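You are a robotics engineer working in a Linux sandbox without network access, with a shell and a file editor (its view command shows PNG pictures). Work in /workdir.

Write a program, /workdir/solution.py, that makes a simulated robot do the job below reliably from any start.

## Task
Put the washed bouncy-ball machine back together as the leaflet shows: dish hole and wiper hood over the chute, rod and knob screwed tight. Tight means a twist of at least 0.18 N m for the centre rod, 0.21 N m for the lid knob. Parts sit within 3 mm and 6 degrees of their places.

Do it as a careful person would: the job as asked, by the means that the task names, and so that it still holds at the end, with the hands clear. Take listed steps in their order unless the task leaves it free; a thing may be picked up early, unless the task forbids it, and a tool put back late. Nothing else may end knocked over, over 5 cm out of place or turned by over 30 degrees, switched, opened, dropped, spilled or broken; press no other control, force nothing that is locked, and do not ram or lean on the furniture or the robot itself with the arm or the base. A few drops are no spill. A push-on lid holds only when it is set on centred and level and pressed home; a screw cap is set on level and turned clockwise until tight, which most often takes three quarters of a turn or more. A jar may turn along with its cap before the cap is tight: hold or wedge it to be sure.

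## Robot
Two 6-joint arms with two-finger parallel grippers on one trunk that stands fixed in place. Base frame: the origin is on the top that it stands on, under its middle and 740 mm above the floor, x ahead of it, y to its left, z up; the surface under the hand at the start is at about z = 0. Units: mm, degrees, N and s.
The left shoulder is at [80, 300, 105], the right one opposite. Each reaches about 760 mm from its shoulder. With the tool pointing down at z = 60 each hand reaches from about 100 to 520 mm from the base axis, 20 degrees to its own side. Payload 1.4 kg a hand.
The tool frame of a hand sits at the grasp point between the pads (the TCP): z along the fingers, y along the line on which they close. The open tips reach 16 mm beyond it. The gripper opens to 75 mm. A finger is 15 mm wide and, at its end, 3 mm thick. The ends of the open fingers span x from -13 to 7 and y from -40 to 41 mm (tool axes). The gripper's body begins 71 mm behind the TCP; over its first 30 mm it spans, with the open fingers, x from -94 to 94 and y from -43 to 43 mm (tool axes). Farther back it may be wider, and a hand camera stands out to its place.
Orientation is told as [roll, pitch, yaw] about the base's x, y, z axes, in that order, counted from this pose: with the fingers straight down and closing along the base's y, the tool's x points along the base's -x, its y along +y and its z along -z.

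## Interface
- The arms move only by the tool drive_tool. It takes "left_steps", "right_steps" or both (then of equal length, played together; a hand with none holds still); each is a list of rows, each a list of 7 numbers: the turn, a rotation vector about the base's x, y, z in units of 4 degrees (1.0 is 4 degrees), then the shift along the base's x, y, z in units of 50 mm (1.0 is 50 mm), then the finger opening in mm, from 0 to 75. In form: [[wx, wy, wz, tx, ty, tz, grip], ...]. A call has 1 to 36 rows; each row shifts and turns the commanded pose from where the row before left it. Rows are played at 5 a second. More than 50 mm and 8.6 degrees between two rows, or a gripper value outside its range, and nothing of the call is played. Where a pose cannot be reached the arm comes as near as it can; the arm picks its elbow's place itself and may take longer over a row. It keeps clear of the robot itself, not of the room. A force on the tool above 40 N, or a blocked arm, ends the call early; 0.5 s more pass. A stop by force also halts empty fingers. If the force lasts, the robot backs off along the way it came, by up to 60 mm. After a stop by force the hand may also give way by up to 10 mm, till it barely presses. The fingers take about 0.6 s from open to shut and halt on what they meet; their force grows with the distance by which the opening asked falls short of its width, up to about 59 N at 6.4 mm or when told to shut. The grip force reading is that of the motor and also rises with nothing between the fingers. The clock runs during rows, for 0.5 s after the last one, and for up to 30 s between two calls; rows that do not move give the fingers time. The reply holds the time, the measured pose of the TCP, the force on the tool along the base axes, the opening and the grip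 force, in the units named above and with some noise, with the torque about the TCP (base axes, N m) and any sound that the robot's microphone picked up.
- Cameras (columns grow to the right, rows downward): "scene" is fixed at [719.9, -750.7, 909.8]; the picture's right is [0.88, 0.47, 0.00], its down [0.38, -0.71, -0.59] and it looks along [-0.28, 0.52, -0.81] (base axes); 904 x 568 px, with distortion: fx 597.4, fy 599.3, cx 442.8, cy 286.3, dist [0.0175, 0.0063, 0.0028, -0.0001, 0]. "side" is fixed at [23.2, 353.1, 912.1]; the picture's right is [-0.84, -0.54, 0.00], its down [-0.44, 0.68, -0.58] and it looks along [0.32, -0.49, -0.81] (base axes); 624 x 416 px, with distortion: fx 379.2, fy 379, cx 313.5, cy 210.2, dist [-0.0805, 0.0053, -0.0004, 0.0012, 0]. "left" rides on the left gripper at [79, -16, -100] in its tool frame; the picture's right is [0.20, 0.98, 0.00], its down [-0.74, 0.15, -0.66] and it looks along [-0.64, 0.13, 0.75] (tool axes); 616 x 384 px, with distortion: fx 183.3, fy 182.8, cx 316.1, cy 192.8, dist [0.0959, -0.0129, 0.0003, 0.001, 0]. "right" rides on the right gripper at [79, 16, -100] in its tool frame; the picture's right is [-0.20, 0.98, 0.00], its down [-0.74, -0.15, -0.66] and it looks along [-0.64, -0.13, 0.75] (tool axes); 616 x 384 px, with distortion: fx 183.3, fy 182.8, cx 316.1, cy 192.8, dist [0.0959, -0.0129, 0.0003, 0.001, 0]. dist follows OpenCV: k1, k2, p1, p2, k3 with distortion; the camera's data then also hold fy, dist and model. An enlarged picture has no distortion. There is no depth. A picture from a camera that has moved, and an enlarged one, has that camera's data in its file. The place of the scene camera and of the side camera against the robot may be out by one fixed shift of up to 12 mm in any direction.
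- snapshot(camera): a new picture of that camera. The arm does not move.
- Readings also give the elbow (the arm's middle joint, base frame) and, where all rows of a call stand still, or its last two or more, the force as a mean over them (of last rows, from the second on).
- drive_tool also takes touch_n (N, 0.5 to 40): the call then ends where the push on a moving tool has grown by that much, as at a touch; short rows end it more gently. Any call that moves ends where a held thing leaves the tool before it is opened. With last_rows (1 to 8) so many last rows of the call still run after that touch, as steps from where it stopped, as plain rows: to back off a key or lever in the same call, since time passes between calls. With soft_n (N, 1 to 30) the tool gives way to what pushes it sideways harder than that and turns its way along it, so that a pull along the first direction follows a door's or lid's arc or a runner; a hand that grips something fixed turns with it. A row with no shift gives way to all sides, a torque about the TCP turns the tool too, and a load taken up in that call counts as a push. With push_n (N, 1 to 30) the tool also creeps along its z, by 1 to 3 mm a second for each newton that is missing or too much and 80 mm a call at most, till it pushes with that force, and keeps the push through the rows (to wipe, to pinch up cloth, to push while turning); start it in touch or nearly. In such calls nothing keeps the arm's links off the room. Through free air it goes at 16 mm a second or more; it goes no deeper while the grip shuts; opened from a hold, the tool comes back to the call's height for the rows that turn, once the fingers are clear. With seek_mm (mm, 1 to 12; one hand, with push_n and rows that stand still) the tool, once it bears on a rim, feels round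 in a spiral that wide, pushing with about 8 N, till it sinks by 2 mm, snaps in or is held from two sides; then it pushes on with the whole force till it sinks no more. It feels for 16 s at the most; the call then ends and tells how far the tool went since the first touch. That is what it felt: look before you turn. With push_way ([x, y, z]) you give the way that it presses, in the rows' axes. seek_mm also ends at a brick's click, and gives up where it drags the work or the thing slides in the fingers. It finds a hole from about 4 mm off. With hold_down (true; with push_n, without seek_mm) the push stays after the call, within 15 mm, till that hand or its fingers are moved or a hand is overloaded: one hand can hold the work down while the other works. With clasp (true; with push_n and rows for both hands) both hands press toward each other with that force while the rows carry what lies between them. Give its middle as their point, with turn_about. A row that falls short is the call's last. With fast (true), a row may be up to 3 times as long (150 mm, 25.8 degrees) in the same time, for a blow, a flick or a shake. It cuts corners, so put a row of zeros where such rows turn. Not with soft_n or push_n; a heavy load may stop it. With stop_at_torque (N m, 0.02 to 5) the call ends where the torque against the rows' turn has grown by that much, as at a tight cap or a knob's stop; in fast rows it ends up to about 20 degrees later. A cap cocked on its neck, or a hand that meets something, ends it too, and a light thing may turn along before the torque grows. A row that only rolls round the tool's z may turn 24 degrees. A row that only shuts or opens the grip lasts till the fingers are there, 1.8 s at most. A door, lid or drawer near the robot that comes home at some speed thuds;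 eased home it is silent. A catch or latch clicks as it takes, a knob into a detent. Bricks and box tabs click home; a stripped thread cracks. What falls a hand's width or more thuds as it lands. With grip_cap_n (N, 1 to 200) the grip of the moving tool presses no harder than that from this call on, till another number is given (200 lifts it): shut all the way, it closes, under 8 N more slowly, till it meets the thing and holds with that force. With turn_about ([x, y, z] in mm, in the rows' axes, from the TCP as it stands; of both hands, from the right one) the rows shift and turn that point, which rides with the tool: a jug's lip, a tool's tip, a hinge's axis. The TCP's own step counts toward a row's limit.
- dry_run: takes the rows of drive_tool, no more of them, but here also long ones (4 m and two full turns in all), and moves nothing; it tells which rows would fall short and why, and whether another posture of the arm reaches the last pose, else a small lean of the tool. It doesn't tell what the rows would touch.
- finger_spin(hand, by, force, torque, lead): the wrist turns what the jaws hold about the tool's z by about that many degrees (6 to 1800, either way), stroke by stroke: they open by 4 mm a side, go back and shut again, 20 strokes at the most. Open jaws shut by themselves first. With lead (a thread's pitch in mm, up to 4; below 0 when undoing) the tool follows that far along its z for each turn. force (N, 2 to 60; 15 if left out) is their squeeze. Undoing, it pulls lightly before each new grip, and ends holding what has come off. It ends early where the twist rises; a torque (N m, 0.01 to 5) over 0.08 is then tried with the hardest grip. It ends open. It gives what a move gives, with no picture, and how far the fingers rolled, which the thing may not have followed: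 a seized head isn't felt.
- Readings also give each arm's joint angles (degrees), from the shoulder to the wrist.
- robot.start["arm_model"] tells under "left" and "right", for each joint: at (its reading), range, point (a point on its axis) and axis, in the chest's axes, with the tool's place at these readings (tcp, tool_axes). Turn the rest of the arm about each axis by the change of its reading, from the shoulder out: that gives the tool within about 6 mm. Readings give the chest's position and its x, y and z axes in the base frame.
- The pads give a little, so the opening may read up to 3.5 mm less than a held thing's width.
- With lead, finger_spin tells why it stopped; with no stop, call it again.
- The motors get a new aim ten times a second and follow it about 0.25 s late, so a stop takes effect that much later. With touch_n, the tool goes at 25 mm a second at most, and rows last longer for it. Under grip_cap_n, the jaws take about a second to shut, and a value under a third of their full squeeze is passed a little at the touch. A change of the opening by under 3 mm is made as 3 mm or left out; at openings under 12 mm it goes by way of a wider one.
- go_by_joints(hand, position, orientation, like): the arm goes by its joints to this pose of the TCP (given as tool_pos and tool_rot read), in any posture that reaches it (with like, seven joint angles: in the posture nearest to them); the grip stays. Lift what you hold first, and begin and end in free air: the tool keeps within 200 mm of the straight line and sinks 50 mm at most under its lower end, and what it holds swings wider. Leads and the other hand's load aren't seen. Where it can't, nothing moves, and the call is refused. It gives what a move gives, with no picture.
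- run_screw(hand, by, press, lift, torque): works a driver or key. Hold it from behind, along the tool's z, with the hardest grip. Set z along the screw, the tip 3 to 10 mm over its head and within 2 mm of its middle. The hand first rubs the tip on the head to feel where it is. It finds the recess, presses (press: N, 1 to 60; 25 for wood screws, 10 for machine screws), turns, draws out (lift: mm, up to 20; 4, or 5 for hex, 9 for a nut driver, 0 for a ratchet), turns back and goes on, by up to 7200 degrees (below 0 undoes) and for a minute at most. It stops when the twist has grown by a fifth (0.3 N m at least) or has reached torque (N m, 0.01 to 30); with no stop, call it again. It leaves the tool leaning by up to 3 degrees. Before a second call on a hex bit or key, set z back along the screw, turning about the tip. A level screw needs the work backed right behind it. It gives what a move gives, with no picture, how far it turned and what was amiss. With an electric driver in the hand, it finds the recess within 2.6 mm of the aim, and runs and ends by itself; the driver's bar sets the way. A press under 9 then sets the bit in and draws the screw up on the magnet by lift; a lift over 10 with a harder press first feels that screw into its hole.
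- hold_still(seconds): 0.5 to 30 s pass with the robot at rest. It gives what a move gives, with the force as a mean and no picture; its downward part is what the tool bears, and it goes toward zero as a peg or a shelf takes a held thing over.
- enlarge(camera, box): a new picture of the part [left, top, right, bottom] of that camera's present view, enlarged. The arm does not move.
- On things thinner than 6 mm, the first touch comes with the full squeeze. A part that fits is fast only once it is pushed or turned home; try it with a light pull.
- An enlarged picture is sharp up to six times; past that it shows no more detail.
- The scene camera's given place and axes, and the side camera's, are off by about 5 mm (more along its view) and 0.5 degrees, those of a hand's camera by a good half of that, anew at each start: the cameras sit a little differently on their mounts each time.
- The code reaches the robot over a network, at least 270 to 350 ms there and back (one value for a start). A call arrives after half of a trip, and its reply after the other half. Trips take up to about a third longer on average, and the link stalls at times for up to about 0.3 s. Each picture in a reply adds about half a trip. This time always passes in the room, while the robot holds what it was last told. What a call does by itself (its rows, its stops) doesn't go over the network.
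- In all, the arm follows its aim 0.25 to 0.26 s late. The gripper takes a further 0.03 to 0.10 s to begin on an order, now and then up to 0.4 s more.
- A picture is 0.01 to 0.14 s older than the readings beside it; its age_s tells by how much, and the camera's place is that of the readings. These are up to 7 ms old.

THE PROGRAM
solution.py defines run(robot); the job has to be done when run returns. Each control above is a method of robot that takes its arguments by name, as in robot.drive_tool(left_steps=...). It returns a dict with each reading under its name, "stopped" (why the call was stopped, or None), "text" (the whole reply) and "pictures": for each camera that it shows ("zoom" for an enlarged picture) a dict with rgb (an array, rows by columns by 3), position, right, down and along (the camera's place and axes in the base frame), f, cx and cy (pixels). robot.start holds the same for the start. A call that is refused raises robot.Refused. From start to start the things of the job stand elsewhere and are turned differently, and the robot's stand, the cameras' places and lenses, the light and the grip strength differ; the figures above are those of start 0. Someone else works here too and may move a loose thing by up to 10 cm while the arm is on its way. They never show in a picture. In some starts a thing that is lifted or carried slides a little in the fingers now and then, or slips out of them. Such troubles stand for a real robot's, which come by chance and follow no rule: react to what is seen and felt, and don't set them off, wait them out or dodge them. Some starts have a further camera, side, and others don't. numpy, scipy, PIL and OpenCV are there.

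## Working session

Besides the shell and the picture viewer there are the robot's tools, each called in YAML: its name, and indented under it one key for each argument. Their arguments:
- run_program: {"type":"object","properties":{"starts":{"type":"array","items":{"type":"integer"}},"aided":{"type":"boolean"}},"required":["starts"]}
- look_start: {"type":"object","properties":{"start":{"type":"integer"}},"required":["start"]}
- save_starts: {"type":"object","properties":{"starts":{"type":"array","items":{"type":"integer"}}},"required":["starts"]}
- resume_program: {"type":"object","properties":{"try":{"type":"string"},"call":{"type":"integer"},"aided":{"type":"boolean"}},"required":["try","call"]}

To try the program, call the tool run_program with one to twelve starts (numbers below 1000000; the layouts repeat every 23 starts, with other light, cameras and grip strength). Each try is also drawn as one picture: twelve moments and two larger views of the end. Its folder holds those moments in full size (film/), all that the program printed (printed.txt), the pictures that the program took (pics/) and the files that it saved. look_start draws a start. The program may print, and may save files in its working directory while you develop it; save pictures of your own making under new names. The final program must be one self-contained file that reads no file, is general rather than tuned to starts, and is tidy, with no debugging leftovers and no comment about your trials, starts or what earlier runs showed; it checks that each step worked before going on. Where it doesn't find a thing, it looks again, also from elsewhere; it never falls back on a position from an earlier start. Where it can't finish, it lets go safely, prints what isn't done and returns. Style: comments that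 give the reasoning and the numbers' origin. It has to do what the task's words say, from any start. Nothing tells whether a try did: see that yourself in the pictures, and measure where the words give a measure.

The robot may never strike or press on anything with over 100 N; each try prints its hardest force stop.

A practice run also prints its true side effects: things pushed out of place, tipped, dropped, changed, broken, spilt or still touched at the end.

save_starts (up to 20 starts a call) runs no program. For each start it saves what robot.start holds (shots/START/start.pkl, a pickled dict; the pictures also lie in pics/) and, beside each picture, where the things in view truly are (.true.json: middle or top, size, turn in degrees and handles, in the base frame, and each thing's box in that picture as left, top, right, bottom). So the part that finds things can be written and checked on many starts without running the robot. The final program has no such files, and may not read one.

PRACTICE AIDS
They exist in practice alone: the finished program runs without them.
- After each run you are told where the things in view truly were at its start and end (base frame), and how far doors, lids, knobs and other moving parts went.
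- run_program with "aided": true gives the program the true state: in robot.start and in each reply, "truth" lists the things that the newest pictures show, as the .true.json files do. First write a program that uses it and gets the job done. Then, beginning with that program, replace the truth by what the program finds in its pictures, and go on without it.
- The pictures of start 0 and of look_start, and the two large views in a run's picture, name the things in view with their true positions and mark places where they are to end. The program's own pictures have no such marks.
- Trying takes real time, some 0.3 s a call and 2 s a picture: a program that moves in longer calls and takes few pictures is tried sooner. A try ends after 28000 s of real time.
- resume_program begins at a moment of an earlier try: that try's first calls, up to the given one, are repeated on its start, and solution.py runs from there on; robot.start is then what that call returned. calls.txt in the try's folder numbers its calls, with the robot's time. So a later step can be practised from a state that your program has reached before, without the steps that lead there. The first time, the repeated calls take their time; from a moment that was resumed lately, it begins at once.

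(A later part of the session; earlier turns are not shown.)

```bash
cd /workdir; cat src/e_view.py src/f_fit.py
```

```text
# ---------------------------------------------------------------- pictures

class View:
    """An enlarged (so undistorted) picture; told is the camera's pose as the robot reports it."""

    def __init__(self, camera, picture):
        self.camera, self.rgb = camera, picture["rgb"]
        self.f, self.centre = picture["f"], np.array([picture["cx"], picture["cy"]], float)
        axes = np.c_[picture["right"], picture["down"], picture["along"]]
        self.told = pose(Rotation.from_matrix(axes).as_matrix(), picture["position"])
        self.T = self.told
        self.size = np.array(self.rgb.shape[1::-1])
        self.arms, self.fields = np.zeros((0, 4)), {}
        # Edges are measured against the brightness round them; the 25 keeps grain in the dark from counting.
        self.smooth = cv2.GaussianBlur(self.rgb.astype(np.float32) + 25, (0, 0), 0.9)

    def project(self, X):
        x = (np.asarray(X, float) - self.T[:3, 3]) @ self.T[:3, :3]
        depth = np.maximum(x[..., 2], 1.0)
        return x[..., :2] / depth[..., None] * self.f + self.centre, depth

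    def ray(self, uv):
        uv = (np.asarray(uv, float) - self.centre) / self.f
        return np.concatenate([uv, np.ones_like(uv[..., :1])], -1) @ self.T[:3, :3].T

    def on_level(self, uv, z):
        d = self.ray(uv)
        return self.T[:3, 3] + d * ((z - self.T[2, 3]) / np.minimum(d[..., 2:], -1e-3))

    def rates(self, X, normal, about):
        """How many pixels points move along their normals with a twist about a point."""
        uv, depth = self.project(X)
        g = np.c_[normal * self.f, -(normal * (uv - self.centre)).sum(1)] / depth[:, None] @ self.T[:3, :3].T
        return np.c_[np.radians(np.cross(X - about, g)), g]

    def shows(self, uv, border=3):
        return ((uv > border) & (uv < self.size - 1 - border)).all(-1)

    def outline(self, shape, T, others=(), most=600):
        """Visible edge samples of a shape: their points in its frame and their normals in the picture."""
        back = inv(T)
        eye = apply(back, self.T[:3, 3])
        pts, tan = shape.edges(eye)
        if len(pts) > 2 * most:
            pick = np.linspace(0, len(pts) - 1, 2 * most).astype(int)
            pts, tan = pts[pick], tan[pick]
        uv, depth = self.project(apply(T, pts))
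        along = self.project(apply(T, pts + tan))[0] - uv
        # Edges seen nearly end on have no clear direction.
        keep = self.shows(uv) & (depth > 20) & (np.linalg.norm(along, axis=1) * depth > 0.3 * self.f)
        if not shape.clear:
            keep[keep] = ~hidden(pts[keep], eye, shape.tris)
        keep[keep] = ~behind_balls(apply(T, pts[keep]), self.T[:3, 3], self.arms)
        for tris in others:
            keep[keep] = ~hidden(apply(T, pts[keep]), self.T[:3, 3], tris)
        return pts[keep], unit(along[keep])[:, ::-1] * [1, -1]

    def edges_across(self, uv, normal, reach, count=4):
        """The strongest edges on a line across each sample: their offsets (px) and strengths (0 to 1)."""
        s = np.arange(-reach - 2, reach + 3, dtype=np.float32)
        line = (uv[:, None] + s[:, None] * normal[:, None]).astype(np.float32)
        side = (normal[:, None, ::-1] * [1, -1]).astype(np.float32)
        level = sum(cv2.remap(self.smooth, line + k * side, None, cv2.INTER_LINEAR, borderMode=cv2.BORDER_REPLICATE)
                    for k in (-4, -2, 0, 2, 4)) / 5
        d = (level[:, 2:] - level[:, :-2]) / 2
        # Grain and soft shadows are mostly grey, so a change of hue counts double.
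        grey = d.mean(-1, keepdims=True)
        g = np.sqrt(grey[..., 0] ** 2 + 4 * ((d - grey) ** 2).mean(-1))
        a, b, c = g[:, :-2], g[:, 1:-1], g[:, 2:]
        peak = np.where((b > a) & (b >= c), b, 0) / level[:, 2:-2].mean(-1)
        offset = s[2:-2] + 0.5 * (a - c) / np.minimum(a - 2 * b + c, -1e-6)
        best = np.argsort(-peak, axis=1)[:, :count]
        peak = np.take_along_axis(peak, best, 1) ** 3
        return np.where(peak > 0, np.take_along_axis(offset, best, 1), 0), peak / (peak + FAINT ** 3)

    def directions(self, shrink):
        """Edge directions as unit vectors of the doubled angle, in a picture shrunk that many times."""
        if shrink not in self.fields:
            small = np.log(cv2.resize(self.smooth, None, fx=1 / shrink, fy=1 / shrink, interpolation=cv2.INTER_AREA))
            small = 2 * small - small.mean(-1, keepdims=True)
            gx, gy = (cv2.Scharr(small, cv2.CV_32F, i, 1 - i, scale=1 / 32) for i in (1, 0))
            J = np.dstack([(gx * gx - gy * gy).mean(-1), 2 * (gx * gy).mean(-1)])
            power = (gx * gx + gy * gy).mean(-1)
            # Measured against the neighbourhood, a strong edge is no wider than a faint one.
            self.fields[shrink] = J / (0.5 * power + cv2.GaussianBlur(power, (0, 0), 1.5) + (1.3 * FAINT) ** 2)[..., None]
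        return self.fields[shrink]

    def agreement(self, X, normal, blur):
        """How well sets of points (..., n, 3) lie on edges with these normals, give or take blur pixels."""
        shrink = int(np.clip(blur / 2, 1, 4))
        blur = max(blur / shrink, 0.7)
        field = cv2.GaussianBlur(self.directions(shrink), (0, 0), blur) * np.hypot(1, blur)
        uv = ((self.project(X)[0] + 0.5) / shrink - 0.5).astype(np.float32)
        doubled = np.stack([normal[..., 0] ** 2 - normal[..., 1] ** 2, 2 * normal[..., 0] * normal[..., 1]], -1)
        return np.maximum((cv2.remap(field, uv, None, cv2.INTER_LINEAR) * doubled).sum(-1), -0.1).mean(-1)


FAINT = 0.012  # change of log brightness per pixel at which an edge counts half


# ---------------------------------------------------------------- where everything is

def spread(tilt, yaw, xy, z):
    """Covariance of a twist, from standard deviations in degrees and mm."""
    return np.diag(np.square([tilt, tilt, yaw, xy, xy, z]))


def lever(d):
    """Maps a twist about a point to the same motion about that point plus d."""
    A = np.eye(6)
    A[3:, :3] = np.radians(np.cross(np.eye(3), d)).T
    return A


def axes_of(T):
    return np.kron(np.eye(2), T[:3, :3])


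class Sight:
    """One thing in one picture: the model's edge samples and the picture's edges near them."""

    def __init__(self, view, thing):
        self.view, self.thing, self.other = view, thing, view.camera
        self.pts, self.match, self.bold = np.zeros((0, 3)), 0.0, 0.0

    def search(self, belief, reach):
        self.pts, self.normal = belief.outline(self.view, self.thing)
        if len(self.pts) < 12:
            self.pts = self.pts[:0]
            return
        self.uv, depth = self.view.project(apply(belief.pose(self.thing), self.pts))
        self.px = self.view.f / np.median(depth)
        self.offsets, self.strength = self.view.edges_across(self.uv, self.normal, int(reach * self.px) + 3)

    def rows(self, belief, width):
        """Weighted misses and their change with a twist of the thing. width: tolerance in mm."""
        if len(self.pts) == 0:
            return np.zeros((0, 6)), np.zeros(0)
        view, T = self.view, belief.pose(self.thing)
        view.T = belief.pose(view.camera)
        X = apply(T, self.pts)
        miss = self.offsets - ((view.project(X)[0] - self.uv) * self.normal).sum(1)[:, None]
        near = self.strength * np.exp(-0.5 * (miss / max(width * self.px, 0.9)) ** 2)
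        total = near.sum(1)
        miss = (near * miss).sum(1) / (total + 1e-9)
        self.match = float(near.max(1).mean())
        self.bold = float((near / (27 - 26 * self.strength)).max(1).mean())  # edges three times as strong count half
        J = view.rates(X, self.normal, T[:3, 3])
        # Errors of the model and of the edges run along whole edges, so many samples count as few.
        sigma = np.hypot(max(0.15, 0.4 * width) * self.px, 0.35) * np.sqrt(max(1.0, len(X) / 40))
        scale = np.sqrt(total / (total + 0.15)) / sigma
        return J * scale[:, None], miss * scale


class Tie:
    """A thing lies at T in the frame of another (or of the base), give or take cov (base axes)."""

    def __init__(self, thing, other, T, cov=None, weight=None):
        self.thing, self.other, self.T = thing, other, T
        self.weight = np.linalg.inv(np.linalg.cholesky(cov)) if weight is None else weight

    def rows(self, belief, width):
        return self.weight, self.weight @ twist_to(belief.pose(self.thing), belief.pose(self.other) @ self.T)


PLAY = 0.13  # degrees by which a joint's play shifts it, depending on how it last moved


class Belief:
    """Poses of arms, cameras and things with one joint covariance: an iterated Kalman filter.

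    Each pose hangs on a parent (a hand, the foot, or None for the base). An arm is known by its
    base's pose and its joints' offsets, sag and play, so each picture from a hand teaches it too.
    """

    def __init__(self):
        self.value, self.parent, self.at, self.shapes, self.q = {}, {}, {}, {}, {}
        self.P = np.zeros((0, 0))
        for side in SIDES:
            # Spreads as found by comparing hand pictures of known things with the joint readings.
            self.add(side + " base", pose(p=BASE[side]), spread(1.2, 0.1, 8, 4))
            self.add(side + " offset", np.zeros(6), np.diag(np.square([1.6, 1.6, 1.6, 2, 1.6, 3])))
            self.add(side + " sag", np.zeros(6), np.diag(np.square([0, 0.1, 0.1, 0.4, 0.8, 3])))
            self.add(side + " play", np.zeros(6), np.eye(6) * PLAY ** 2)
            self.parent[side] = side + " base"

    def copy(self):
        twin = copy.copy(self)
        twin.__dict__.update({key: item.copy() for key, item in vars(self).items()})
        return twin

    def add(self, name, value, cov, parent=None):
        """Sets a pose afresh, independent of all else; cov is in the parent's axes."""
        if name not in self.at:
            self.at[name] = slice(len(self.P), len(self.P) + 6)
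            self.P = np.pad(self.P, (0, 6))
        i = self.at[name]
        self.P[i], self.P[:, i] = 0, 0
        self.P[i, i] = cov
        self.value[name], self.parent[name] = value, parent

    def blur(self, name, cov):
        """The thing may have moved by cov (base axes)."""
        R = axes_of(self.pose(self.parent[name]))
        self.P[self.at[name], self.at[name]] += R.T @ cov @ R

    def attach(self, name, parent):
        A = np.eye(len(self.P))
        A[self.at[name]] = axes_of(self.pose(parent)).T @ self.jac(name, parent)
        self.P = A @ self.P @ A.T
        self.value[name], self.parent[name] = self.pose(name, parent), parent

    def read(self, side, q):
        """Takes new joint readings. A joint that has moved forgets where it was in its play."""
        keep, i = np.exp(-np.abs(q - self.q.get(side, q)) / 1.0), self.at[side + " play"]
        self.P[i] *= keep[:, None]
        self.P[:, i] *= keep
        self.P[i, i] += np.diag(1 - keep ** 2) * PLAY ** 2
        self.value[side + " play"] = self.value[side + " play"] * keep
        self.q[side] = q
        self.value[side + " weight"] = gravity(side, q)
        self.refresh()

    def refresh(self):
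        for side, q in self.q.items():
            self.value[side] = pose(p=-BASE[side]) @ chain(side, q + self.linkage(side).offset)[6]

    def linkage(self, side):
        offset, sag, play, weight = (self.value[side + key] for key in (" offset", " sag", " play", " weight"))
        return Linkage(side, self.value[side + " base"] @ pose(p=-BASE[side]), offset + sag * weight + play)

    def pose(self, name, seen_from=None):
        if seen_from is not None:
            return inv(self.pose(seen_from)) @ self.pose(name)
        return np.eye(4) if name is None else self.pose(self.parent[name]) @ self.value[name]

    def jac(self, name, other=None):
        """How a pose twists (base axes) with the unknowns, by itself or against another."""
        J, origin = np.zeros((6, len(self.P))), self.pose(name)[:3, 3]
        for link, sign in ((name, 1), (other, -1)):
            while link is not None:
                part = sign * lever(origin - self.pose(link)[:3, 3]) @ axes_of(self.pose(self.parent[link]))
                if link in SIDES:
                    part = part @ jacobian(link, self.q[link] + self.linkage(link).offset)
                    for key, scale in ((" offset", 1), (" play", 1), (" sag", self.value[link + " weight"])):
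                        J[:, self.at[link + key]] += part * scale
                else:
                    J[:, self.at[link]] += part
                link = self.parent[link]
        return J

    def cov(self, name, other=None):
        J = self.jac(name, other)
        return J @ self.P @ J.T

    def step(self, prior, facts, width=0.0):
        """One Gauss-Newton step toward the best mix of the prior belief and the facts."""
        if not facts:
            return
        rows = [fact.rows(self, width) for fact in facts]
        J = np.vstack([self.jac(fact.thing, fact.other) for fact in facts])
        H = block_diag(*[A.T @ A for A, _ in rows])
        x = np.concatenate([twist_to(prior.value[n], self.value[n]) if self.value[n].ndim == 2
                            else self.value[n] - prior.value[n] for n in self.at])
        PJ = prior.P @ J.T
        gain = PJ @ np.linalg.inv(np.eye(len(J)) + H @ J @ PJ)
        x = gain @ (np.concatenate([A.T @ miss for A, miss in rows]) + H @ J @ x)
        for n, i in self.at.items():
            self.value[n] = twisted(prior.value[n], x[i]) if self.value[n].ndim == 2 else prior.value[n] + x[i]
        P = prior.P - gain @ H @ PJ.T
        self.P = (P + P.T) / 2
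        self.refresh()

    def learn(self, *facts):
        self.step(self.copy(), facts)

    def outline(self, view, name, most=500):
        view.T = self.pose(view.camera)
        toward = lambda n: apply(self.pose(n), self.shapes[n].middle) - view.T[:3, 3]
        size = lambda n: np.arcsin(min(1.0, self.shapes[n].radius / norm(toward(n))))
        others = [apply(self.pose(n), shape.tris) for n, shape in self.shapes.items() if n != name and not shape.clear
                  and unit(toward(n)) @ unit(toward(name)) > np.cos(size(n) + size(name))]
        return view.outline(self.shapes[name], self.pose(name), others, most)

    def lines(self, view, group):
        """Some 200 edge samples of these things, in the base frame, with their normals in the picture."""
        lines = [(self.pose(n), *self.outline(view, n, 150)) for n in group]
        X, normal = np.vstack([apply(T, pts) for T, pts, _ in lines]), np.vstack([n for *_, n in lines])
        return X[::len(X) // 200 + 1], normal[::len(X) // 200 + 1]

    def in_view(self, view, group):
        """The share of these things that is in the picture and not hidden by anything else."""
        view.T = self.pose(view.camera)
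        X = np.vstack([apply(self.pose(n), cover(self.shapes[n])[:, :3]) for n in group])
        X = X[::len(X) // 150 + 1]
        uv, depth = view.project(X)
        others = [apply(self.pose(n), shape.tris) for n, shape in self.shapes.items() if n not in group and not shape.clear]
        free = ~behind_balls(X, view.T[:3, 3], view.arms) & ~hidden(X, view.T[:3, 3], np.vstack(others))
        return float((view.shows(uv) & (depth > 20) & free).mean())

    def catch(self, view, group):
        """Searches a picture for things that move as one, as far as they may be off: many poses are
        drawn by chance, and the best are varied while the picture's edges are made sharper."""
        X, normal = self.lines(view, group)
        if len(X) < 20:
            return None
        T = self.pose(group[0])
        px = view.f / np.median(view.project(X)[1])
        J = view.rates(X, normal, T[:3, 3]) / (px * np.sqrt(len(X)))
        # The doubt is split into independent ways to move, each with the mm by which it shifts the edges.
        root = np.linalg.cholesky(self.cov(group[0], view.camera) + 1e-6 * np.eye(6))
        _, shift, ways = np.linalg.svd(J @ root, full_matrices=False)
        if shift[0] < 0.6:
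            return None
        ways = ways @ root.T
        rng = np.random.default_rng(0)
        x = 1.5 * rng.normal(size=(int(np.clip(4 * np.prod(1 + 2.5 * shift), 600, 20000)), 6)) * (shift > 0.3)
        for blur in (2.0, 1.4, 1.0, 0.7, 0.5):
            moves = x @ ways
            points = X + moves[:, None, 3:] + np.cross(np.radians(moves[:, None, :3]), X - T[:3, 3])
            score = view.agreement(points, normal, blur * px)
            x = x[np.argsort(0.006 * score.max() * (x * x).sum(1) - score)[:30]]
            best = x[0]
            x = np.vstack([x, np.repeat(x, 25, 0) + rng.normal(size=(750, 6)) * np.minimum(0.5, 0.4 * blur / shift)])
        return Tie(group[0], view.camera, inv(view.T) @ twisted(T, best @ ways), weight=J / 0.5)

    def fitted(self, views, names):
        """The belief after pulling these things onto the pictures' edges, and the sights that did it."""
        trial, hints, groups = self.copy(), [], {}
        for name in names:
            groups.setdefault("foot" if self.parent[name] == "foot" else name, []).append(name)
        for view in views:
            for group in groups.values():
                hint = trial.catch(view, group)
                if hint is not None:
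                    hints.append(hint)
                    trial.step(self, hints)
        sights = [Sight(view, name) for view in views for name in names]
        for widths in ((1.6, 1.3, 1.0, 0.8), (0.6, 0.45, 0.3, 0.3, 0.25, 0.25)):
            for sight in sights:
                sight.search(trial, 2.5 * widths[0])
            for width in widths:
                trial.step(self, sights, width)
        return trial, sights
```

```bash
cd /workdir; cat src/g_room.py src/h_plan.py
```

```text
# ---------------------------------------------------------------- keeping clear
# The robot is taken as balls (x, y, z, radius), sized from enlarged pictures of it.

def ball_row(a, b, radius, count):
    return np.c_[np.linspace(a, b, count), np.full(count, float(radius))]


def finger_balls():
    """One finger, its gripping face at y = 0. Rows: z, x of the slanted back edge, thickness."""
    rows = ((14, -6, 3.5), (10.5, -9.5, 4), (7, -13, 4.5), (3, -17, 5), (-2, -22, 6), (-7, -27, 7), (-13, -33, 9),
            (-20, -41, 11), (-29, -51, 15), (-40, -64, 20), (-54, -94, 23))
    return np.vstack([ball_row((7.5 - t / 2, t / 2, z), (back + t / 2, t / 2, z), 0.55 * t,
                               int((7.5 - back - t) / (0.85 * t)) + 2) for z, back, t in rows])


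FINGER = finger_balls()
LINK_BALLS = {
    1: ball_row((0, 0, 0), (0, 0, 264), 43, 9),
    2: np.vstack([ball_row((-10, 0, 10), (-50, 0, 50), 50, 2), ball_row((-60, 0, 90), (-60, 0, 245), 38, 5)]),
    3: np.array([[-35.0, 0, 30, 38], [-65, 0, 74, 44]]),
    4: ball_row((0, 0, -5), (0, 0, 20), 35, 2),
}
CAMERA_Y = {"left": -17.0, "right": 17.0}


@functools.lru_cache(500)
def hand_balls(side, width):
    palm = [ball_row((-80, y, -74), (-13, y, -74), 14, 5) for y in (-30, -10, 10, 30)]
    y = CAMERA_Y[side]
    bulk = np.vstack(palm + [ball_row((-44, 0, -98), (-44, 0, -130), 31, 3), [[-82, 0, -95, 19]],
                             ball_row((-8, 0.3 * y, -120), (70, y, -113), 6.5, 10), [[86, y, -109, 16]]])
    # Only the fingers are known to the millimetre.
    return np.vstack([(FINGER + [0, width / 2, 0, 0]) * [1, s, 1, 1] for s in (1, -1)] + [bulk + [0, 0, 0, 2]])


def cover(shape, gap=14.0):
    """Small balls all over a shape's surface."""
    if not hasattr(shape, "balls"):
        grid = np.stack(np.meshgrid(*[np.linspace(a, b, int((b - a) / 4) + 2)
                                      for a, b in zip(shape.low, shape.high)]), -1).reshape(-1, 3)
        pts = np.vstack([shape.pts, grid[np.abs(shape.distance(grid)) < 2]])
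        pts = pts[np.unique(np.floor(pts / gap), axis=0, return_index=True)[1]]
        shape.balls = np.c_[pts, np.full(len(pts), 3.0)]
    return shape.balls


def carried(T, balls):
    """Balls moved by poses (..., 4, 4)."""
    centres = balls[:, :3] @ np.swapaxes(T[..., :3, :3], -1, -2) + T[..., None, :3, 3]
    return np.concatenate([centres, np.broadcast_to(balls[:, 3:], centres.shape[:-1] + (1,))], -1)


def gap_to(shape, T, balls, enough=40.0):
    """Least distance from each set of balls (..., n, 4) to a shape; exact only below enough."""
    rows = balls.reshape(-1, 4).T
    X = T[:3, :3].T @ (rows[:3] - T[:3, 3:])
    d = np.maximum(X - shape.high[:, None], shape.low[:, None] - X).max(0) - rows[3]
    near = np.flatnonzero(d < enough)
    if len(near):
        d[near] = shape.distance(X[:, near].T) - rows[3, near]
    return d.reshape(balls.shape[:-1]).min(-1)


def gap_between(a, b):
    d = np.sqrt(sum((a[..., :, None, k] - b[..., None, :, k]) ** 2 for k in range(3)))
    return (d - a[..., :, None, 3] - b[..., None, :, 3]).min((-1, -2))


@functools.lru_cache(None)
def wide_hand(side):
    """The hand as the robot's own check against itself takes it, mapped out with dry runs."""
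    return np.array([[80, CAMERA_Y[side], -120, 20], [-53, 0, -97, 78]]
                    + [b for s in (1, -1) for b in ([-3, 41 * s, -11, 16], [-10, 32 * s, -68, 36])], float)


def arm_balls(side, frames):
    return np.concatenate([carried(frames[k], b) for k, b in {**LINK_BALLS, 6: wide_hand(side)}.items()], -2)


@functools.lru_cache(None)
def pillar(radius, top):
    return Shape([Lathe([(0, 0), (radius, 0), (radius, top), (0, top)])])


PILLAR = 48  # mm of radius
# The camera mast stands on the base's origin and leans back; each arm stands on a short pillar and a plate.
FIXTURES = {"mast": (Shape(pillar(PILLAR, 110).solids + [box(-400, 25, -28, 28, 0, 900)]), np.eye(4), 5),
            **{side + " base": (Shape(pillar(PILLAR, 140).solids + [box(-36, 36, -100, 100, 0, 65)]), flat(*BASE[side][:2]), 3)
               for side in SIDES}}
TRUNK = np.vstack([ball_row((-21, 0, 0), (-21, 0, 600), 15, 20)] + [ball_row(b * [1, 1, 0], b + 4 * UP, 57, 4) for b in BASE.values()])


class Space:
    """Where one arm may be, given the things in the room, its grip and what it carries."""

    def __init__(self, linkage, things, width, other=None, load=None):
        """things: {name: (shape, pose, extra distance)}; other: the other arm's balls; load: (shape, pose in hand)."""
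        self.linkage, self.side, self.frames, self.things = linkage, linkage.side, linkage.frames, {**FIXTURES, **things}
        self.hand, self.other, self.load = hand_balls(self.side, width), other, load
        corners = [(apply(T, shape.corners), pad) for shape, T, pad in self.things.values()]
        self.boxes = np.array([(X.min(0) - pad, X.max(0) + pad) for X, pad in corners])
        if load is not None:
            self.hand = np.vstack([self.hand, carried(load[1], cover(load[0]))])

    def gap(self, q, enough=40.0):
        """Least distance to anything, for joint angles (..., 6)."""
        q = np.atleast_2d(q)
        frames = self.frames(q)
        hand = carried(frames[6], self.hand)
        links = {k: carried(frames[k], b) for k, b in LINK_BALLS.items()}
        wrist = np.concatenate([hand, links[3], links[4]], -2)
        whole = np.concatenate([wrist, links[1], links[2]], -2)
        # With the wrist right over the first joint, the arm would whip round.
        d = np.minimum((wrist[..., 2] - wrist[..., 3]).min(-1), ((frames[4] - frames[0])[:, :3, 3] * frames[0][:, :3, 0]).sum(-1) - 45)
        # Only the balls that come near a thing's box at all are measured against it.
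        low, high = (whole[..., :3] - whole[..., 3:]).min(0).T, (whole[..., :3] + whole[..., 3:]).max(0).T
        near = ((low < self.boxes[:, 1, :, None] + enough) & (high > self.boxes[:, 0, :, None] - enough)).all(1)
        for (name, (shape, T, pad)), balls in zip(self.things.items(), near):
            if name == self.side + " base" or name.endswith(" zone"):
                balls[wrist.shape[1]:] = False
            if balls.any():
                d = np.minimum(d, gap_to(shape, T, whole[:, balls], enough + pad) - pad)
        wide = carried(frames[6], wide_hand(self.side))
        d = np.minimum(d, np.minimum(gap_between(wide, links[1]), gap_between(wide, TRUNK)) - 3)
        if self.other is not None:
            outer = np.concatenate([hand[:, 2 * len(FINGER)::2], arm_balls(self.side, frames)], -2)
            d = np.minimum(d, gap_between(outer, self.other) - 5)
        return d

    def free_line(self, a, b, margin):
        """Is the straight way in joint angles free? margin(q) is the distance to be kept at q."""
        sweep = np.abs(b - a) @ [9, 9, 7, 4.5, 3.5, 2.5]  # mm that a degree of each joint moves the hand, at most
        q = np.linspace(a, b, int(sweep / 14) + 2)
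        for part in (q[2::5], q):
            if len(part) and (self.gap(part) < margin(part)).any():
                return False
            if self.load is not None and ((self.frames(part)[6] @ self.load[1])[:, 2, 2] < self.upright).any():
                return False
        return True

    def level_way(self, start, end):
        """Joint angles that carry the load quite level from over one place on the table to over another, or None."""
        a, b = start[:2, 3], end[:2, 3]
        yaw, turn = yaw_of(start), wrap(yaw_of(end) - yaw_of(start))
        for z, turn, straight in itertools.product((LIFT, 70, 100, 130), (turn, turn - np.copysign(360, turn)), (0, 0.4, 0.8)):
            corners = np.array([(*a, LIFT, yaw), (*a, z, yaw), (*a + straight * (b - a), z, yaw),
                                (*b, z, yaw + turn), (*b, LIFT, yaw + turn)])
            way = np.array([flat(*c + t * (d - c)) for c, d in zip(corners, corners[1:]) for t in ease(int(norm(d - c) / 4) + 2)])
            q, room = self.linkage.joints(way @ inv(self.load[1]))
            if room.min() > 2 and np.abs(np.diff(q, axis=0)).max() < 15:
                # Near either end the way may be as tight as that end is.
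                gap = self.gap(q, 10)
                ends = [gap[k] - 1.5 + 0.1 * np.linalg.norm(way[:, :2, 3] - way[k, :2, 3], axis=1) for k in (0, -1)]
                if (gap > np.minimum(6, np.min(ends, 0))).all():
                    return q
        return None

    def route(self, a, b, rng, keep=25.0):
        """Joint angles of the corners of a free way from a to b, or None."""
        ends = np.array([a, b])
        end_gap, end_at = self.gap(ends), self.frames(ends)[6][:, :3, 3]
        if self.load is not None:
            self.upright = min(0.8, (self.frames(ends)[6] @ self.load[1])[:, 2, 2].min() - 0.05)

        def margin(q):
            # Near either end the way may be as tight as that end is.
            far = np.linalg.norm(self.frames(q)[6][:, None, :3, 3] - end_at, axis=-1)
            return np.minimum(keep, (np.minimum(0.8 * end_gap, end_gap - 1) + 0.12 * far).min(-1))

        if self.free_line(a, b, margin):
            return [a, b]
        # Two trees of free lines, grown from the ends toward samples round the straight way, till they meet.
        length = lambda d: np.abs(d) @ [1, 1, 0.8, 0.5, 0.4, 0.25]
        low, high = JOINT_RANGE[self.side]
        trees = [[[a]], [[b]]]
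        for wide in np.repeat([12, 25, 45], 2):
            via = a + rng.uniform(-0.1, 1.1, (150, 1)) * (b - a) + rng.normal(size=(150, 6)) * wide * [0.7, 1, 1, 1, 0.8, 0.8]
            via = np.clip(via, low + [4, 50, 35, 4, 4, 4], high - 4)
            via = via[self.gap(via) > keep + 5]
            for v in sorted(via, key=lambda v: length(v - a) + length(v - b))[:25]:
                ways = []
                for tree in trees:
                    tries = sorted(tree[1:], key=lambda way: length(way[-1] - v))[:1]
                    way = next((way for way in tree[:1] + tries if self.free_line(way[-1], v, margin)), None)
                    if way is not None:
                        tree.append(way + [v])
                        ways.append(way)
                if len(ways) == 2:
                    return ways[0] + [v] + ways[1][::-1]
        return None


# ---------------------------------------------------------------- grasps

LIFT = 40  # mm that a hand goes straight up or down next to a part


class Grasp:
    """The tool's pose in a part's frame, closing on a level line and leaning about that line."""

    def __init__(self, x, y, low, bearing, width, cost, lean, top):
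        R = turn(UP * (bearing - 90)) @ turn([0, -lean, 0]) @ TOOL_DOWN
        tip = min(R[2] @ (7, 0, 16), R[2] @ (-3, 0, 16))
        self.T = pose(R, (x - 9 * R[0, 2], y - 9 * R[1, 2], low - tip))
        self.low, self.width, self.lean, self.cost = low, width, lean, cost + abs(lean - 5) / 30
        self.wide, self.loose = min(75.0, width + 18), max(13.0, width + 7)
        # The empty hand comes and goes from above, but from the side where the part stands far above it.
        self.away = UP * LIFT if top - low < 30 else UP * 20 - 45 * unit(R[:, 2] * [1, 1, 0])

    def off(self, share):
        return shifted(self.T, self.away * share)


class Part:
    """seat: its place in the foot's frame. fold: in how many ways round it fits. weight: in N.

    over: the height above the seat at which it clears the machine. gates: the heights at which it
    enters a narrow place on the way down. sites: where the fingers may close, as (x, y, height of
    the fingertips, bearing of the closing line, width, cost). A screw's seat is where its thread
    begins; thread is how far it goes down from there, and tight the twist (N m) that it needs.
    """

    def __init__(self, name, seat, fold, weight, over, gates, sites, thread=0.0, tight=None):
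        self.name, self.shape, self.seat, self.fold, self.weight = name, SHAPES[name], flat(*seat), fold, weight
        self.over, self.gates, self.sites, self.thread, self.tight = over, gates, sites, thread, tight
        self.turns = np.array([flat(0, 0, 0, 360 * k / fold) for k in range(fold)])

    def grasps(self):
        """Those that the open hand can reach without touching the part."""
        flips = (0,) if self.fold % 2 == 0 and all(s[:2] == (0, 0) for s in self.sites) else (0, 180)
        grasps = [Grasp(x, y, low, bearing + flip, width, cost, lean, self.shape.high[2])
                  for x, y, low, bearing, width, cost in self.sites
                  for flip in flips for lean in (-30, -20, -10, 0, 10, 20, 28, 36, 44, 52, 60, 68, 76, 84)]
        way = lambda g: np.array([g.off(share) for share in (0, 0.2, 0.5, 1)])
        return [g for g in grasps if min(gap_to(self.shape, np.eye(4), carried(way(g), hand_balls(side, g.loose + 2)), 3).min()
                                         for side in SIDES) > 0.5]

    @functools.lru_cache(None)
    def tools(self, lift, sweep):
        """For each grasp and way round, the tool's poses as it lifts, turns, and comes from afar."""
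        way = [flat(0, 0, h) for h in np.linspace(0, lift, 4)] + [flat(0, 0, 0, -a) for a in range(sweep, 0, -25)]
        return self.turns[:, None] @ np.array([[step @ g.T for step in way] + [g.off(1)] for g in self.grasps])[:, None]


def round_sites(radius, low, width, count, cost=0.0):
    angles = np.arange(count) * (360 if radius else 180) / count
    return [(radius * np.cos(np.radians(a)), radius * np.sin(np.radians(a)), low, a, width, cost) for a in angles]


ROUND = 24  # a round part is tried every 15 degrees
PITCH = 1.0  # mm that the M6 threads go down in a turn
FIRST_TURN = 30  # degrees by which a screw is turned into its thread before it is let go
PARTS = {part.name: part for part in (
    Part("foot", (0, 0, 0), 1, 8.0, LIFT, (), round_sites(0, 105, 14, 12) + round_sites(0, 75, 14, 12, 0.5)),
    Part("cup", (0, 29, 12), 2, 0.2, 30, (7,),
         [(0, 0, 17, 0, 56, 0), (0, 0, 24, 0, 56, 0.3), (0, 6, 24, 0, 56, 0.6), (0, 12.5, 25, 90, 2.8, 1),
          (0, 0, 22, 90, 27.8, 0), (17, 0, 22, 90, 27.8, 0.6), (-17, 0, 22, 90, 27.8, 0.6)]),
    Part("chute", (0, -44.6, 12), 1, 0.6, 30, (7,),
         [(0, 5, 12, 0, 38, 0), (0, 0, 21, 0, 38, 0.3), (0, -10, 17, 0, 38, 0.6), (0, -30.75, 8, 90, 2.5, 2),
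          (0, 0, 6, 90, 64, 1)]),
    Part("body", (0, 0, 12), 1, 3.0, 168, (33, 12),
         both(lambda s: (54.3 * s, 0, 76, 0, 3.4, 0)) + [(0, 54.3, 76, 90, 3.4, 0)]
         + both(lambda s: (54.3 * s, 25, 82, 0, 3.4, 1.5)) + both(lambda s: (54.3 * s, -25, 82, 0, 3.4, 1.5))),
    Part("mechanism", (0, -55.5, 56), 1, 1.7, 80, (56,), [(0, 1.45, 45.5, 90, 12.1, 0.5), (0, 1.45, 39, 90, 12.1, 0)]),
    Part("dish", (0, 0, 105), 1, 1.4, 85, (59, 7), round_sites(57, 13, 9.1, 16)),
    Part("wheel", (0, 0, 116), 1, 0.8, 72, (48, 13), round_sites(0, 14, 28, 12)),
    Part("wiper", (0, 0, 130), 1, 0.2, 50, (23, 12),
         [(0, 0, 11, 0, 26, 0), (0, 0, 15, 0, 26, 0.5), (0, 0, 15.5, 90, 26, 1.5), (0, -32, 4, 0, 44, 1.5)]),
    Part("rod", (0, 0, 159.5), ROUND, 0.9, 34, (4.5,),
         [(0, 0, 5, 0, 26, 0), (0, 0, 25, 0, 8, 0.5), (0, 0, 45, 0, 8, 1), (0, 0, 70, 0, 8, 1.5)], 6.5, 0.18),
    Part("globe", (0, 0, 131), ROUND, 1.1, 152, (12,), [(55, 0, 82, 0, 4, 0), (55, 0, 87, 0, 4, 1.5), (55, 0, 91, 0, 4, 3)]),
    Part("lid", (0, 0, 224), ROUND, 1.0, 64, (44, 6), [(0, 0, 20.5, 0, 36, 0)]),
    Part("knob", (0, 0, 260), ROUND, 0.5, 36, (8,), [(0, 0, 7, 0, 31.4, 0)], 4, 0.21),
)}


class Stand:
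    """A part standing at T: what each grasp costs there, with the hand going straight up by lift
    and turning clockwise by sweep. space(side, opening) gives the room to move in."""

    def __init__(self, part, T, linkages, space, lift=LIFT, sweep=0, opening="wide"):
        self.part, self.T, self.space, self.opening, self.checked = part, T, space, opening, {}
        tools, self.q, self.bound = T @ part.tools(round(lift), sweep), {}, {}
        for side in SIDES:
            self.q[side], room = linkages[side].joints(tools)
            room = room.min(-1)
            self.bound[side] = np.where(room > 4, np.maximum(0, 14 - room) / 4, np.inf)

    def least(self, side):
        return self.bound[side].min(1)

    def best(self, side, g):
        """(cost, way round) of a grasp, once the room it needs has been checked."""
        if (side, g) not in self.checked:
            best, space = (np.inf, 0), self.space(side, getattr(self.part.grasps[g], self.opening))
            for k in np.argsort(self.bound[side][g]):
                if self.bound[side][g, k] >= best[0] - 0.2:
                    break
                gap = space.gap(self.q[side][g, k], 12).min()
                if gap > 1:
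                    best = min(best, (self.bound[side][g, k] + max(0, 9 - gap) / 4 + max(0, 3.5 - gap), k))
            self.checked[side, g] = best
        return self.checked[side, g]

    def costs(self):
        return {side: np.array([self.best(side, g)[0] for g in range(len(self.part.grasps))]) for side in SIDES}

    def choose(self, before, limit=np.inf):
        """The cheapest (cost, side, grasp) here, given what each grasp has cost before."""
        best = None
        for bound, side, g in sorted((c, side, g) for side in SIDES for g, c in enumerate(before[side] + self.least(side))):
            if bound >= limit:
                break
            cost = before[side][g] + self.best(side, g)[0]
            if cost < limit:
                limit, best = cost, (cost, side, g)
        return best

    def place(self, side, g):
        """The turn of the part under which that grasp is best."""
        return self.part.turns[self.best(side, g)[1]]


class Leg:
    """One carry: the arm, the grasp, how the part is turned for it at either end, and the spot on the
    table where it goes (None for its seat). With a sweep, it is the turning of a screw in such strokes."""

    def __init__(self, part, cost, side, g, take, put=None, spot=None, sweep=0):
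        self.part, self.side, self.g, self.take, self.put, self.spot = part, side, g, take, put, spot
        self.name, self.grasp, self.cost, self.sweep = part.name, part.grasps[g], cost, sweep
```

```bash
cd /workdir; cat src/i_rig.py src/j_room.py
```

```text
# ---------------------------------------------------------------- the robot

class Trouble(Exception):
    """A step did not work out."""


class Moved(Trouble):
    """A thing was found in a new place, so the plan is out of date."""


def ease(count):
    return (1 - np.cos(np.pi * np.arange(1, count + 1) / count)) / 2


class Rig:
    """The arms and cameras. All poses that go in and out are true ones, not readings."""

    def __init__(self, robot):
        self.robot, self.belief, self.rng = robot, Belief(), np.random.default_rng(0)
        self.lenses, self.mounts = robot.start["pictures"], {side: [] for side in SIDES}
        self.aim = {side: tool_of(side, robot.start) for side in SIDES}
        self.lag = {side: np.zeros(6) for side in SIDES}
        self.held = None  # the leg under way, while its part is in the hand
        self.grip = {side: float(np.clip(robot.start[side + "_width"], 0, 75)) for side in SIDES}
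        self.take(robot.start)
        for camera, picture in self.lenses.items():
            told = View(camera, picture).told
            # The spreads are the mounting errors that the task names.
            if camera in SIDES:
                self.belief.add(camera + " eye", inv(self.aim[camera]) @ told, spread(0.2, 0.2, 3.2, 3.2), camera)
            else:
                self.belief.add(camera + " eye", told, spread(0.5, 0.5, 8, 8))

    def take(self, reply):
        self.reply = reply
        for side in SIDES:
            self.belief.read(side, solve_joints(side, tool_of(side, reply))[0])
            self.belief.shapes[side] = make_fingers(round(self.width(side)))

    def width(self, side):
        return self.reply[side + "_width"]

    def wrench(self, side):
        return np.r_[self.reply[side + "_wrist_torque"], self.reply[side + "_force"]]

    def holds(self, side):
        return self.held is not None and self.held.side == side

    def frames(self, side):
        return self.belief.linkage(side).frames(self.belief.q[side])

    def joints(self, side, T):
        q, room = self.belief.linkage(side).joints(T)
        if np.min(room) < 0:
            raise Trouble("out of the %s arm's reach" % side)
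        return q

    # Rows count from the commanded pose (the aim), which the robot doesn't tell, so it is tracked here.

    def aim_for(self, side, q, press=0.0):
        """The aim under which the arm rests at q, its load borne, or pressed down by that many N."""
        if self.holds(side):
            centre = chain(side, q)[6][:3, :3] @ apply(self.belief.value[self.held.name], self.held.part.shape.middle)
            force = UP * (self.held.part.weight - press)
            q = q + give(side, q, np.r_[np.cross(centre, force) / 1000, force])
        return twisted(chain(side, q)[6], self.lag[side])

    def note_lag(self, side):
        """At rest in free air: friction leaves the arm a little off its goal, so aim off by as much."""
        miss = twist_to(self.aim_for(side, self.belief.q[side]), self.aim[side])
        self.lag[side] = self.lag[side] + miss * (0.9 if norm(miss[3:]) > 2.5 else 0.6)

    def play(self, side, aims, **options):
        """Sends the aim through these poses, one a row. Returns why it was stopped, or None."""
        way = [self.aim[side]]
        for T in aims:
            start, d = way[-1], twist_to(way[-1], T)
            count = int(max(norm(d[:3]) / 8, norm(d[3:]) / 45)) + 1  # within the limits of a row
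            way += [twisted(start, d * (k + 1) / count) for k in range(count)]
        rows = [[*map(float, twist_to(a, b) / [4, 4, 4, 50, 50, 50]), self.grip[side]] for a, b in zip(way, way[1:])]
        for i in range(0, len(rows), 36):
            try:
                self.take(self.robot.drive_tool(**{side + "_steps": rows[i:i + 36]}, **options))
            except self.robot.Refused as refusal:
                raise Trouble("a move was refused: %s" % refusal) from None
            self.aim[side] = way[min(i + 36, len(rows))]
            stopped = self.reply["stopped"] or ("out of reach" if "out of reach" in self.reply["text"] else None)
            if stopped:
                # The aim is then left about where the tool got to.
                self.aim[side] = self.aim_for(side, self.belief.q[side])
                return stopped
        return None

    def move(self, side, stretches, free=True, press=0.0, **options):
        """Goes through lists of joint angles, halting after each so that the lagging arm cuts no corner."""
        off, aims = twist_to(self.aim_for(side, self.belief.q[side], press), self.aim[side]), []
        for qs in stretches:
            aims += [twisted(self.aim_for(side, q, press), off * (1 - t)) for q, t in zip(qs, ease(len(qs)))]
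            aims, off = aims + aims[-1:], np.zeros(6)
        stopped = self.play(side, aims, **options)
        if free and not stopped:
            self.note_lag(side)
        return stopped

    def glide(self, side, *goals, pace=8.0, **options):
        """Straight lines through these poses, at about pace mm a row, easing in and out."""
        stretches = []
        for start, T in zip((self.belief.pose(side), *goals), goals):
            d = twist_to(start, T)
            shares = ease(int(max(norm(d[3:]) / pace, norm(d[:3]) / 4)) + 3)
            stretches.append(self.joints(side, np.array([twisted(start, d * t) for t in shares])))
        stopped = self.move(side, stretches, **options)
        if stopped:
            raise Trouble("the %s hand was stopped: %s" % (side, stopped))

    def follow(self, side, corners):
        """Straight lines in joint angles; slower with a load."""
        stretches = []
        for a, b in zip(corners, corners[1:]):
            fine = chain(side, np.linspace(a, b, 20))[6]
            rates = np.array([twist_to(A, B) for A, B in zip(fine, fine[1:])]) * 19
            rows = max(np.linalg.norm(rates[:, 3:], axis=1).max() / 28, np.linalg.norm(rates[:, :3], axis=1).max() / 4.8)
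            stretches.append(a + np.outer(ease(int(rows * (1.4 if self.holds(side) else 1)) + 3), b - a))
        return self.move(side, stretches)

    def set_grip(self, side, opening, **options):
        self.grip[side] = float(opening)
        self.play(side, [self.aim[side]] * 3, **options)

    def photo(self, camera, X=None):
        """An enlarged picture that holds the points X, or the whole view."""
        lens, belief = self.lenses[camera], self.belief
        size = np.array(lens["rgb"].shape[1::-1], float)
        low, high = np.zeros(2), size
        if X is not None:
            x = apply(inv(belief.pose(camera + " eye")), X)
            x = np.clip(x[:, :2] / np.maximum(x[:, 2:], 10), -1.5, 1.5)
            k1, k2 = lens.get("dist", (0, 0))[:2]
            r2 = (x * x).sum(1, keepdims=True)
            uv = np.clip(x * (1 + k1 * r2 + k2 * r2 ** 2) * lens["f"] + [lens["cx"], lens["cy"]], 0, size)
            half = np.clip(((uv.max(0) - uv.min(0) + 8) / size).max(), 1 / 6, 1) * size / 2
            middle = np.clip((uv.max(0) + uv.min(0)) / 2, half, size - half)
            low, high = middle - half, middle + half
        reply = self.robot.enlarge(camera=camera, box=[int(round(v)) for v in (*low, *high)])
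        view = View(camera + " eye", reply["pictures"]["zoom"])
        if camera in SIDES:
            # The arm creeps on a little after its last reading, which the picture's pose tells.
            self.mounts[camera].append(inv(tool_of(camera, self.reply)) @ view.told)
            belief.read(camera, solve_joints(camera, view.told @ inv(np.mean(self.mounts[camera], 0)))[0])
        return self.masked(view)

    def masked(self, view):
        """Tells a view where it was taken from and what the robot hides in it."""
        view.T, balls = self.belief.pose(view.camera), [TRUNK + [0, 0, 0, 4]]
        for side in SIDES:
            frames = self.frames(side)
            balls += [carried(frames[k], b) for k, b in {**LINK_BALLS, 6: hand_balls(side, 75)[2 * len(FINGER):]}.items()]
        balls = np.vstack(balls)
        view.arms = balls[np.linalg.norm(balls[:, :3] - view.T[:3, 3], axis=1) > balls[:, 3] + 65]  # not the camera's bracket
        return view


# ---------------------------------------------------------------- looking and moving about

SEEN, SURE = 0.43, 0.75  # share of edges found: chance gives up to about 0.4, a true fit 0.5 to 0.95
SHIFT = 100  # mm by which someone may move a thing


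PARKED, PEERING = (-25, 68, 80), (-15, 82, 84)  # shoulder, elbow and wrist: out of the way, and looking at the table


def folded(side, outward=55, roll=0, bends=PARKED):
    """An arm folded up high over its base, turned that far toward its own side."""
    sign = 1.0 if side == "left" else -1.0
    return np.array([sign * outward, *bends, 0, sign * roll])


class Scout(Rig):
    def __init__(self, robot):
        super().__init__(robot)
        self.machine = ["foot"]

    def group(self, name):
        """The things that move with this one."""
        return list(self.machine) if name in self.machine else [name]

    def envelope(self, name):
        """Corners of the hull round a thing and all that moves with it, in its own frame."""
        X = np.vstack([SHAPES[name].corners] + [apply(self.belief.value[n], SHAPES[n].corners) for n in self.group(name)[1:]])
        return X[ConvexHull(X).vertices]

    def loose(self):
        """What stands on the table; the foot stands for all that is on it."""
        return [n for n in self.belief.shapes if self.belief.parent[n] is None]

    def note_table(self):
        """Whatever lies between the things and the robot's bases is surely table."""
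        X = np.vstack([apply(self.belief.pose(n), SHAPES[n].corners) for n in self.loose()] + list(BASE.values()))
        self.table = Hull([(x, y, z) for x, y, _ in X for z in (-100, 100)])

    def around(self, names, camera):
        """Points round these things, as far out as they may be off."""
        belief = self.belief
        doubt = max(np.sqrt(np.trace(belief.cov(n, camera + " eye")[3:, 3:])) for n in names)
        X = np.vstack([apply(belief.pose(n), belief.shapes[n].corners) for n in names])
        return np.vstack([X + d for d in np.vstack([np.eye(3), -np.eye(3)]) * (3 + 2 * doubt)])

    def judge(self, belief, view, names):
        """The belief fitted to a picture, the share of each thing's edges that the picture bears out, and
        a merit for choosing between two fits, in which a bold outline counts for more than a faint seam."""
        trial, sights = belief.fitted([view], names)
        scores, merits = {}, {}
        for name in names:
            # The machine is judged as a whole, since most of its parts show little.
            mine = [s for s in sights if s.thing in (self.group(name) if name == "foot" else [name])]
            count = sum(len(s.pts) for s in mine)
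            if count > 25:
                # Glass shows only some of its edges, by chance as well as in a true fit.
                scores[name] = sum(len(s.pts) * s.match for s in mine) / count * (1.4 if belief.shapes[name].clear else 1)
                merits[name] = scores[name] + sum(len(s.pts) * s.bold for s in mine) / count
        return trial, scores, merits

    def jolt(self, belief, name, size=1):
        """Allows for a slide between the pads, or for a nudge on the table."""
        side = belief.parent[name]
        R = axes_of(belief.pose(side))
        belief.blur(name, size ** 2 * (R @ np.diag(np.square([1, 5, 2, 7, 0.3, 7])) @ R.T if side else spread(0.03, 4, 4, 0.1)))

    def forget(self, name):
        self.belief.attach(name, None)
        self.belief.shapes.pop(name, None)

    def see(self, view, names, keep=True):
        """Fits things to a picture. Those that it doesn't bear out are left as they were.

        Tells for each whether it is there, or None where too little of it is in sight.
        """
        for name in set(names) - set(SIDES):
            self.belief.blur(name, spread(0.03, 0.08, 0.08, 0.03))
        trial, scores, merits = self.judge(self.belief, view, names)
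        parent = self.belief.parent
        weak = [n for n in scores if n in PARTS and (parent[n] in SIDES or parent[n] is None and scores[n] < SURE)]
        if weak and keep:
            shaken = self.belief.copy()
            for name in weak:
                self.jolt(shaken, name)
            _, second, better = self.judge(shaken, view, names)
            weak = [n for n in weak if second.get(n, 0) > SEEN and better[n] > merits[n] + 0.1]
            for name in weak:
                self.jolt(self.belief, name)
            if weak:
                trial, scores, _ = self.judge(self.belief, view, names)
        there = {n: bool(scores[n] > SEEN) if n in scores else None for n in names}
        if keep:
            right = [n for n in names if there[n] and not (n in self.machine and there.get("foot") is False)]
            if right:
                self.belief = trial if False not in there.values() else self.belief.fitted([view], right)[0]
        return there

    def look(self, camera, names, X=None):
        return self.see(self.photo(camera, self.around(names, camera) if X is None else X), names)

    def cameras(self, side=None):
        """This hand's camera first, then the fixed ones; a parked hand looks away from the work."""
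        cameras = [camera for camera in self.lenses if camera not in SIDES or not self.parked(camera)]
        return sorted(cameras, key=lambda camera: (camera != side, camera in SIDES))

    def in_sight(self, camera, name):
        """The share of a thing that a camera could see now."""
        return self.belief.in_view(self.masked(View(camera + " eye", self.lenses[camera])), self.group(name))

    def space(self, side, opening, zones={}):
        """The room for an arm and its load."""
        belief, mate = self.belief, SIDES[side == "left"]
        load = (self.held.part.shape, belief.value[self.held.name]) if self.holds(side) else None
        return Space(belief.linkage(side), {**self.things(), **zones}, opening, arm_balls(mate, self.frames(mate)), load)

    def things(self, without=()):
        belief = self.belief
        without = (*SIDES, *without, *(m for n in belief.shapes if belief.parent[n] in SIDES for m in self.group(n)))
        things = {n: (shape, belief.pose(n), 0 if n in self.machine else 2 if n in PARTS else 4)
                  for n, shape in belief.shapes.items() if n not in without}
        if "leaflet" in things:
            things["wall"] = (WALL, belief.pose("leaflet"), 0)
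        return things

    def wary_space(self, side):
        """The room that is left wherever a part may have been moved to meanwhile."""
        zones = {}
        for name in set(self.loose()) & set(PARTS):
            X = self.envelope(name)
            zone = pillar(round(np.hypot(*X[:, :2].T).max() + SHIFT, -1), round(X[:, 2].max(), -1))
            zones[name + " zone"] = (zone, flat(*self.belief.pose(name)[:2, 3]), -10)
        if not set(PARTS) <= set(self.belief.shapes):
            zones["unknown zone"] = (pillar(1000, SHAPES["foot"].high[2]), np.eye(4), 0)
        return self.space(side, self.grip[side] or self.width(side), zones)

    def travel(self, side, q, wary=False):
        if np.abs(q - self.belief.q[side]).max() < 1:
            return
        near = self.space(side, self.grip[side] or self.width(side))
        for space, keep in [(self.wary_space(side), 20)] * wary + [(near, 25), (near, 10)]:
            corners = space.route(self.belief.q[side], q, self.rng, keep)
            if corners is not None:
                stopped = self.follow(side, corners)
                if stopped:
                    raise Trouble("the %s arm was stopped on its way: %s" % (side, stopped))
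                return
        raise Trouble("no free way for the %s arm" % side)

    def above(self, side, T, target=None):
        """Joint angles of a safe pose over T, if possible with the target well inside the hand's picture."""
        out = unit((T[:3, 3] - BASE[side]) * [1, 1, 0])
        # High up, the arm can only point outward.
        moves = np.array([(up, lean, back) for up in range(0, 320, 20) for lean in range(-40, 61, 10)
                          for back in range(-80, 241, 40)], float)
        poses = np.array([twisted(T, np.r_[np.cross(out, UP) * lean, UP * up - out * back]) for up, lean, back in moves])
        cost = np.abs(moves) @ [1, 2, 1.2]
        if target is not None:
            eyes = poses @ self.belief.value[side + " eye"]
            x = np.einsum("nij,ni->nj", eyes[:, :3, :3], target - eyes[:, :3, 3])
            cost += 15 * np.maximum(0, np.degrees(np.arctan2(np.abs(x[:, :2]), x[:, 2:])) - [45, 32]).sum(1)
        q, room = self.belief.linkage(side).joints(poses[np.argsort(cost)])
        space, q = self.wary_space(side), q[room > 6]
        for i in range(0, len(q), 30):
            free = np.flatnonzero(space.gap(q[i:i + 30]) > 22)
            if len(free):
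                return q[i + free[0]]
        return None

    def rise(self, side, name=None):
        q = self.above(side, self.belief.pose(side), name and self.belief.pose(name)[:3, 3])
        if q is not None:
            self.travel(side, q)

    def wake(self):
        """Nothing is known of the table yet, so the hands first go straight up, above all but the leaflet."""
        for side in SIDES:
            T = self.belief.pose(side)
            out = unit((T[:3, 3] - BASE[side]) * [1, 1, 0])
            self.glide(side, twisted(T, np.r_[np.cross(out, UP) * 35, UP * (250 - T[2, 3])]), pace=15)
            self.follow(side, [self.belief.q[side], folded(side)])

    def parked(self, side):
        return np.abs(self.belief.q[side] - folded(side)).max() < 5

    def park(self, side):
        if not self.parked(side):
            self.rise(side)
            self.travel(side, folded(side), wary=True)
```

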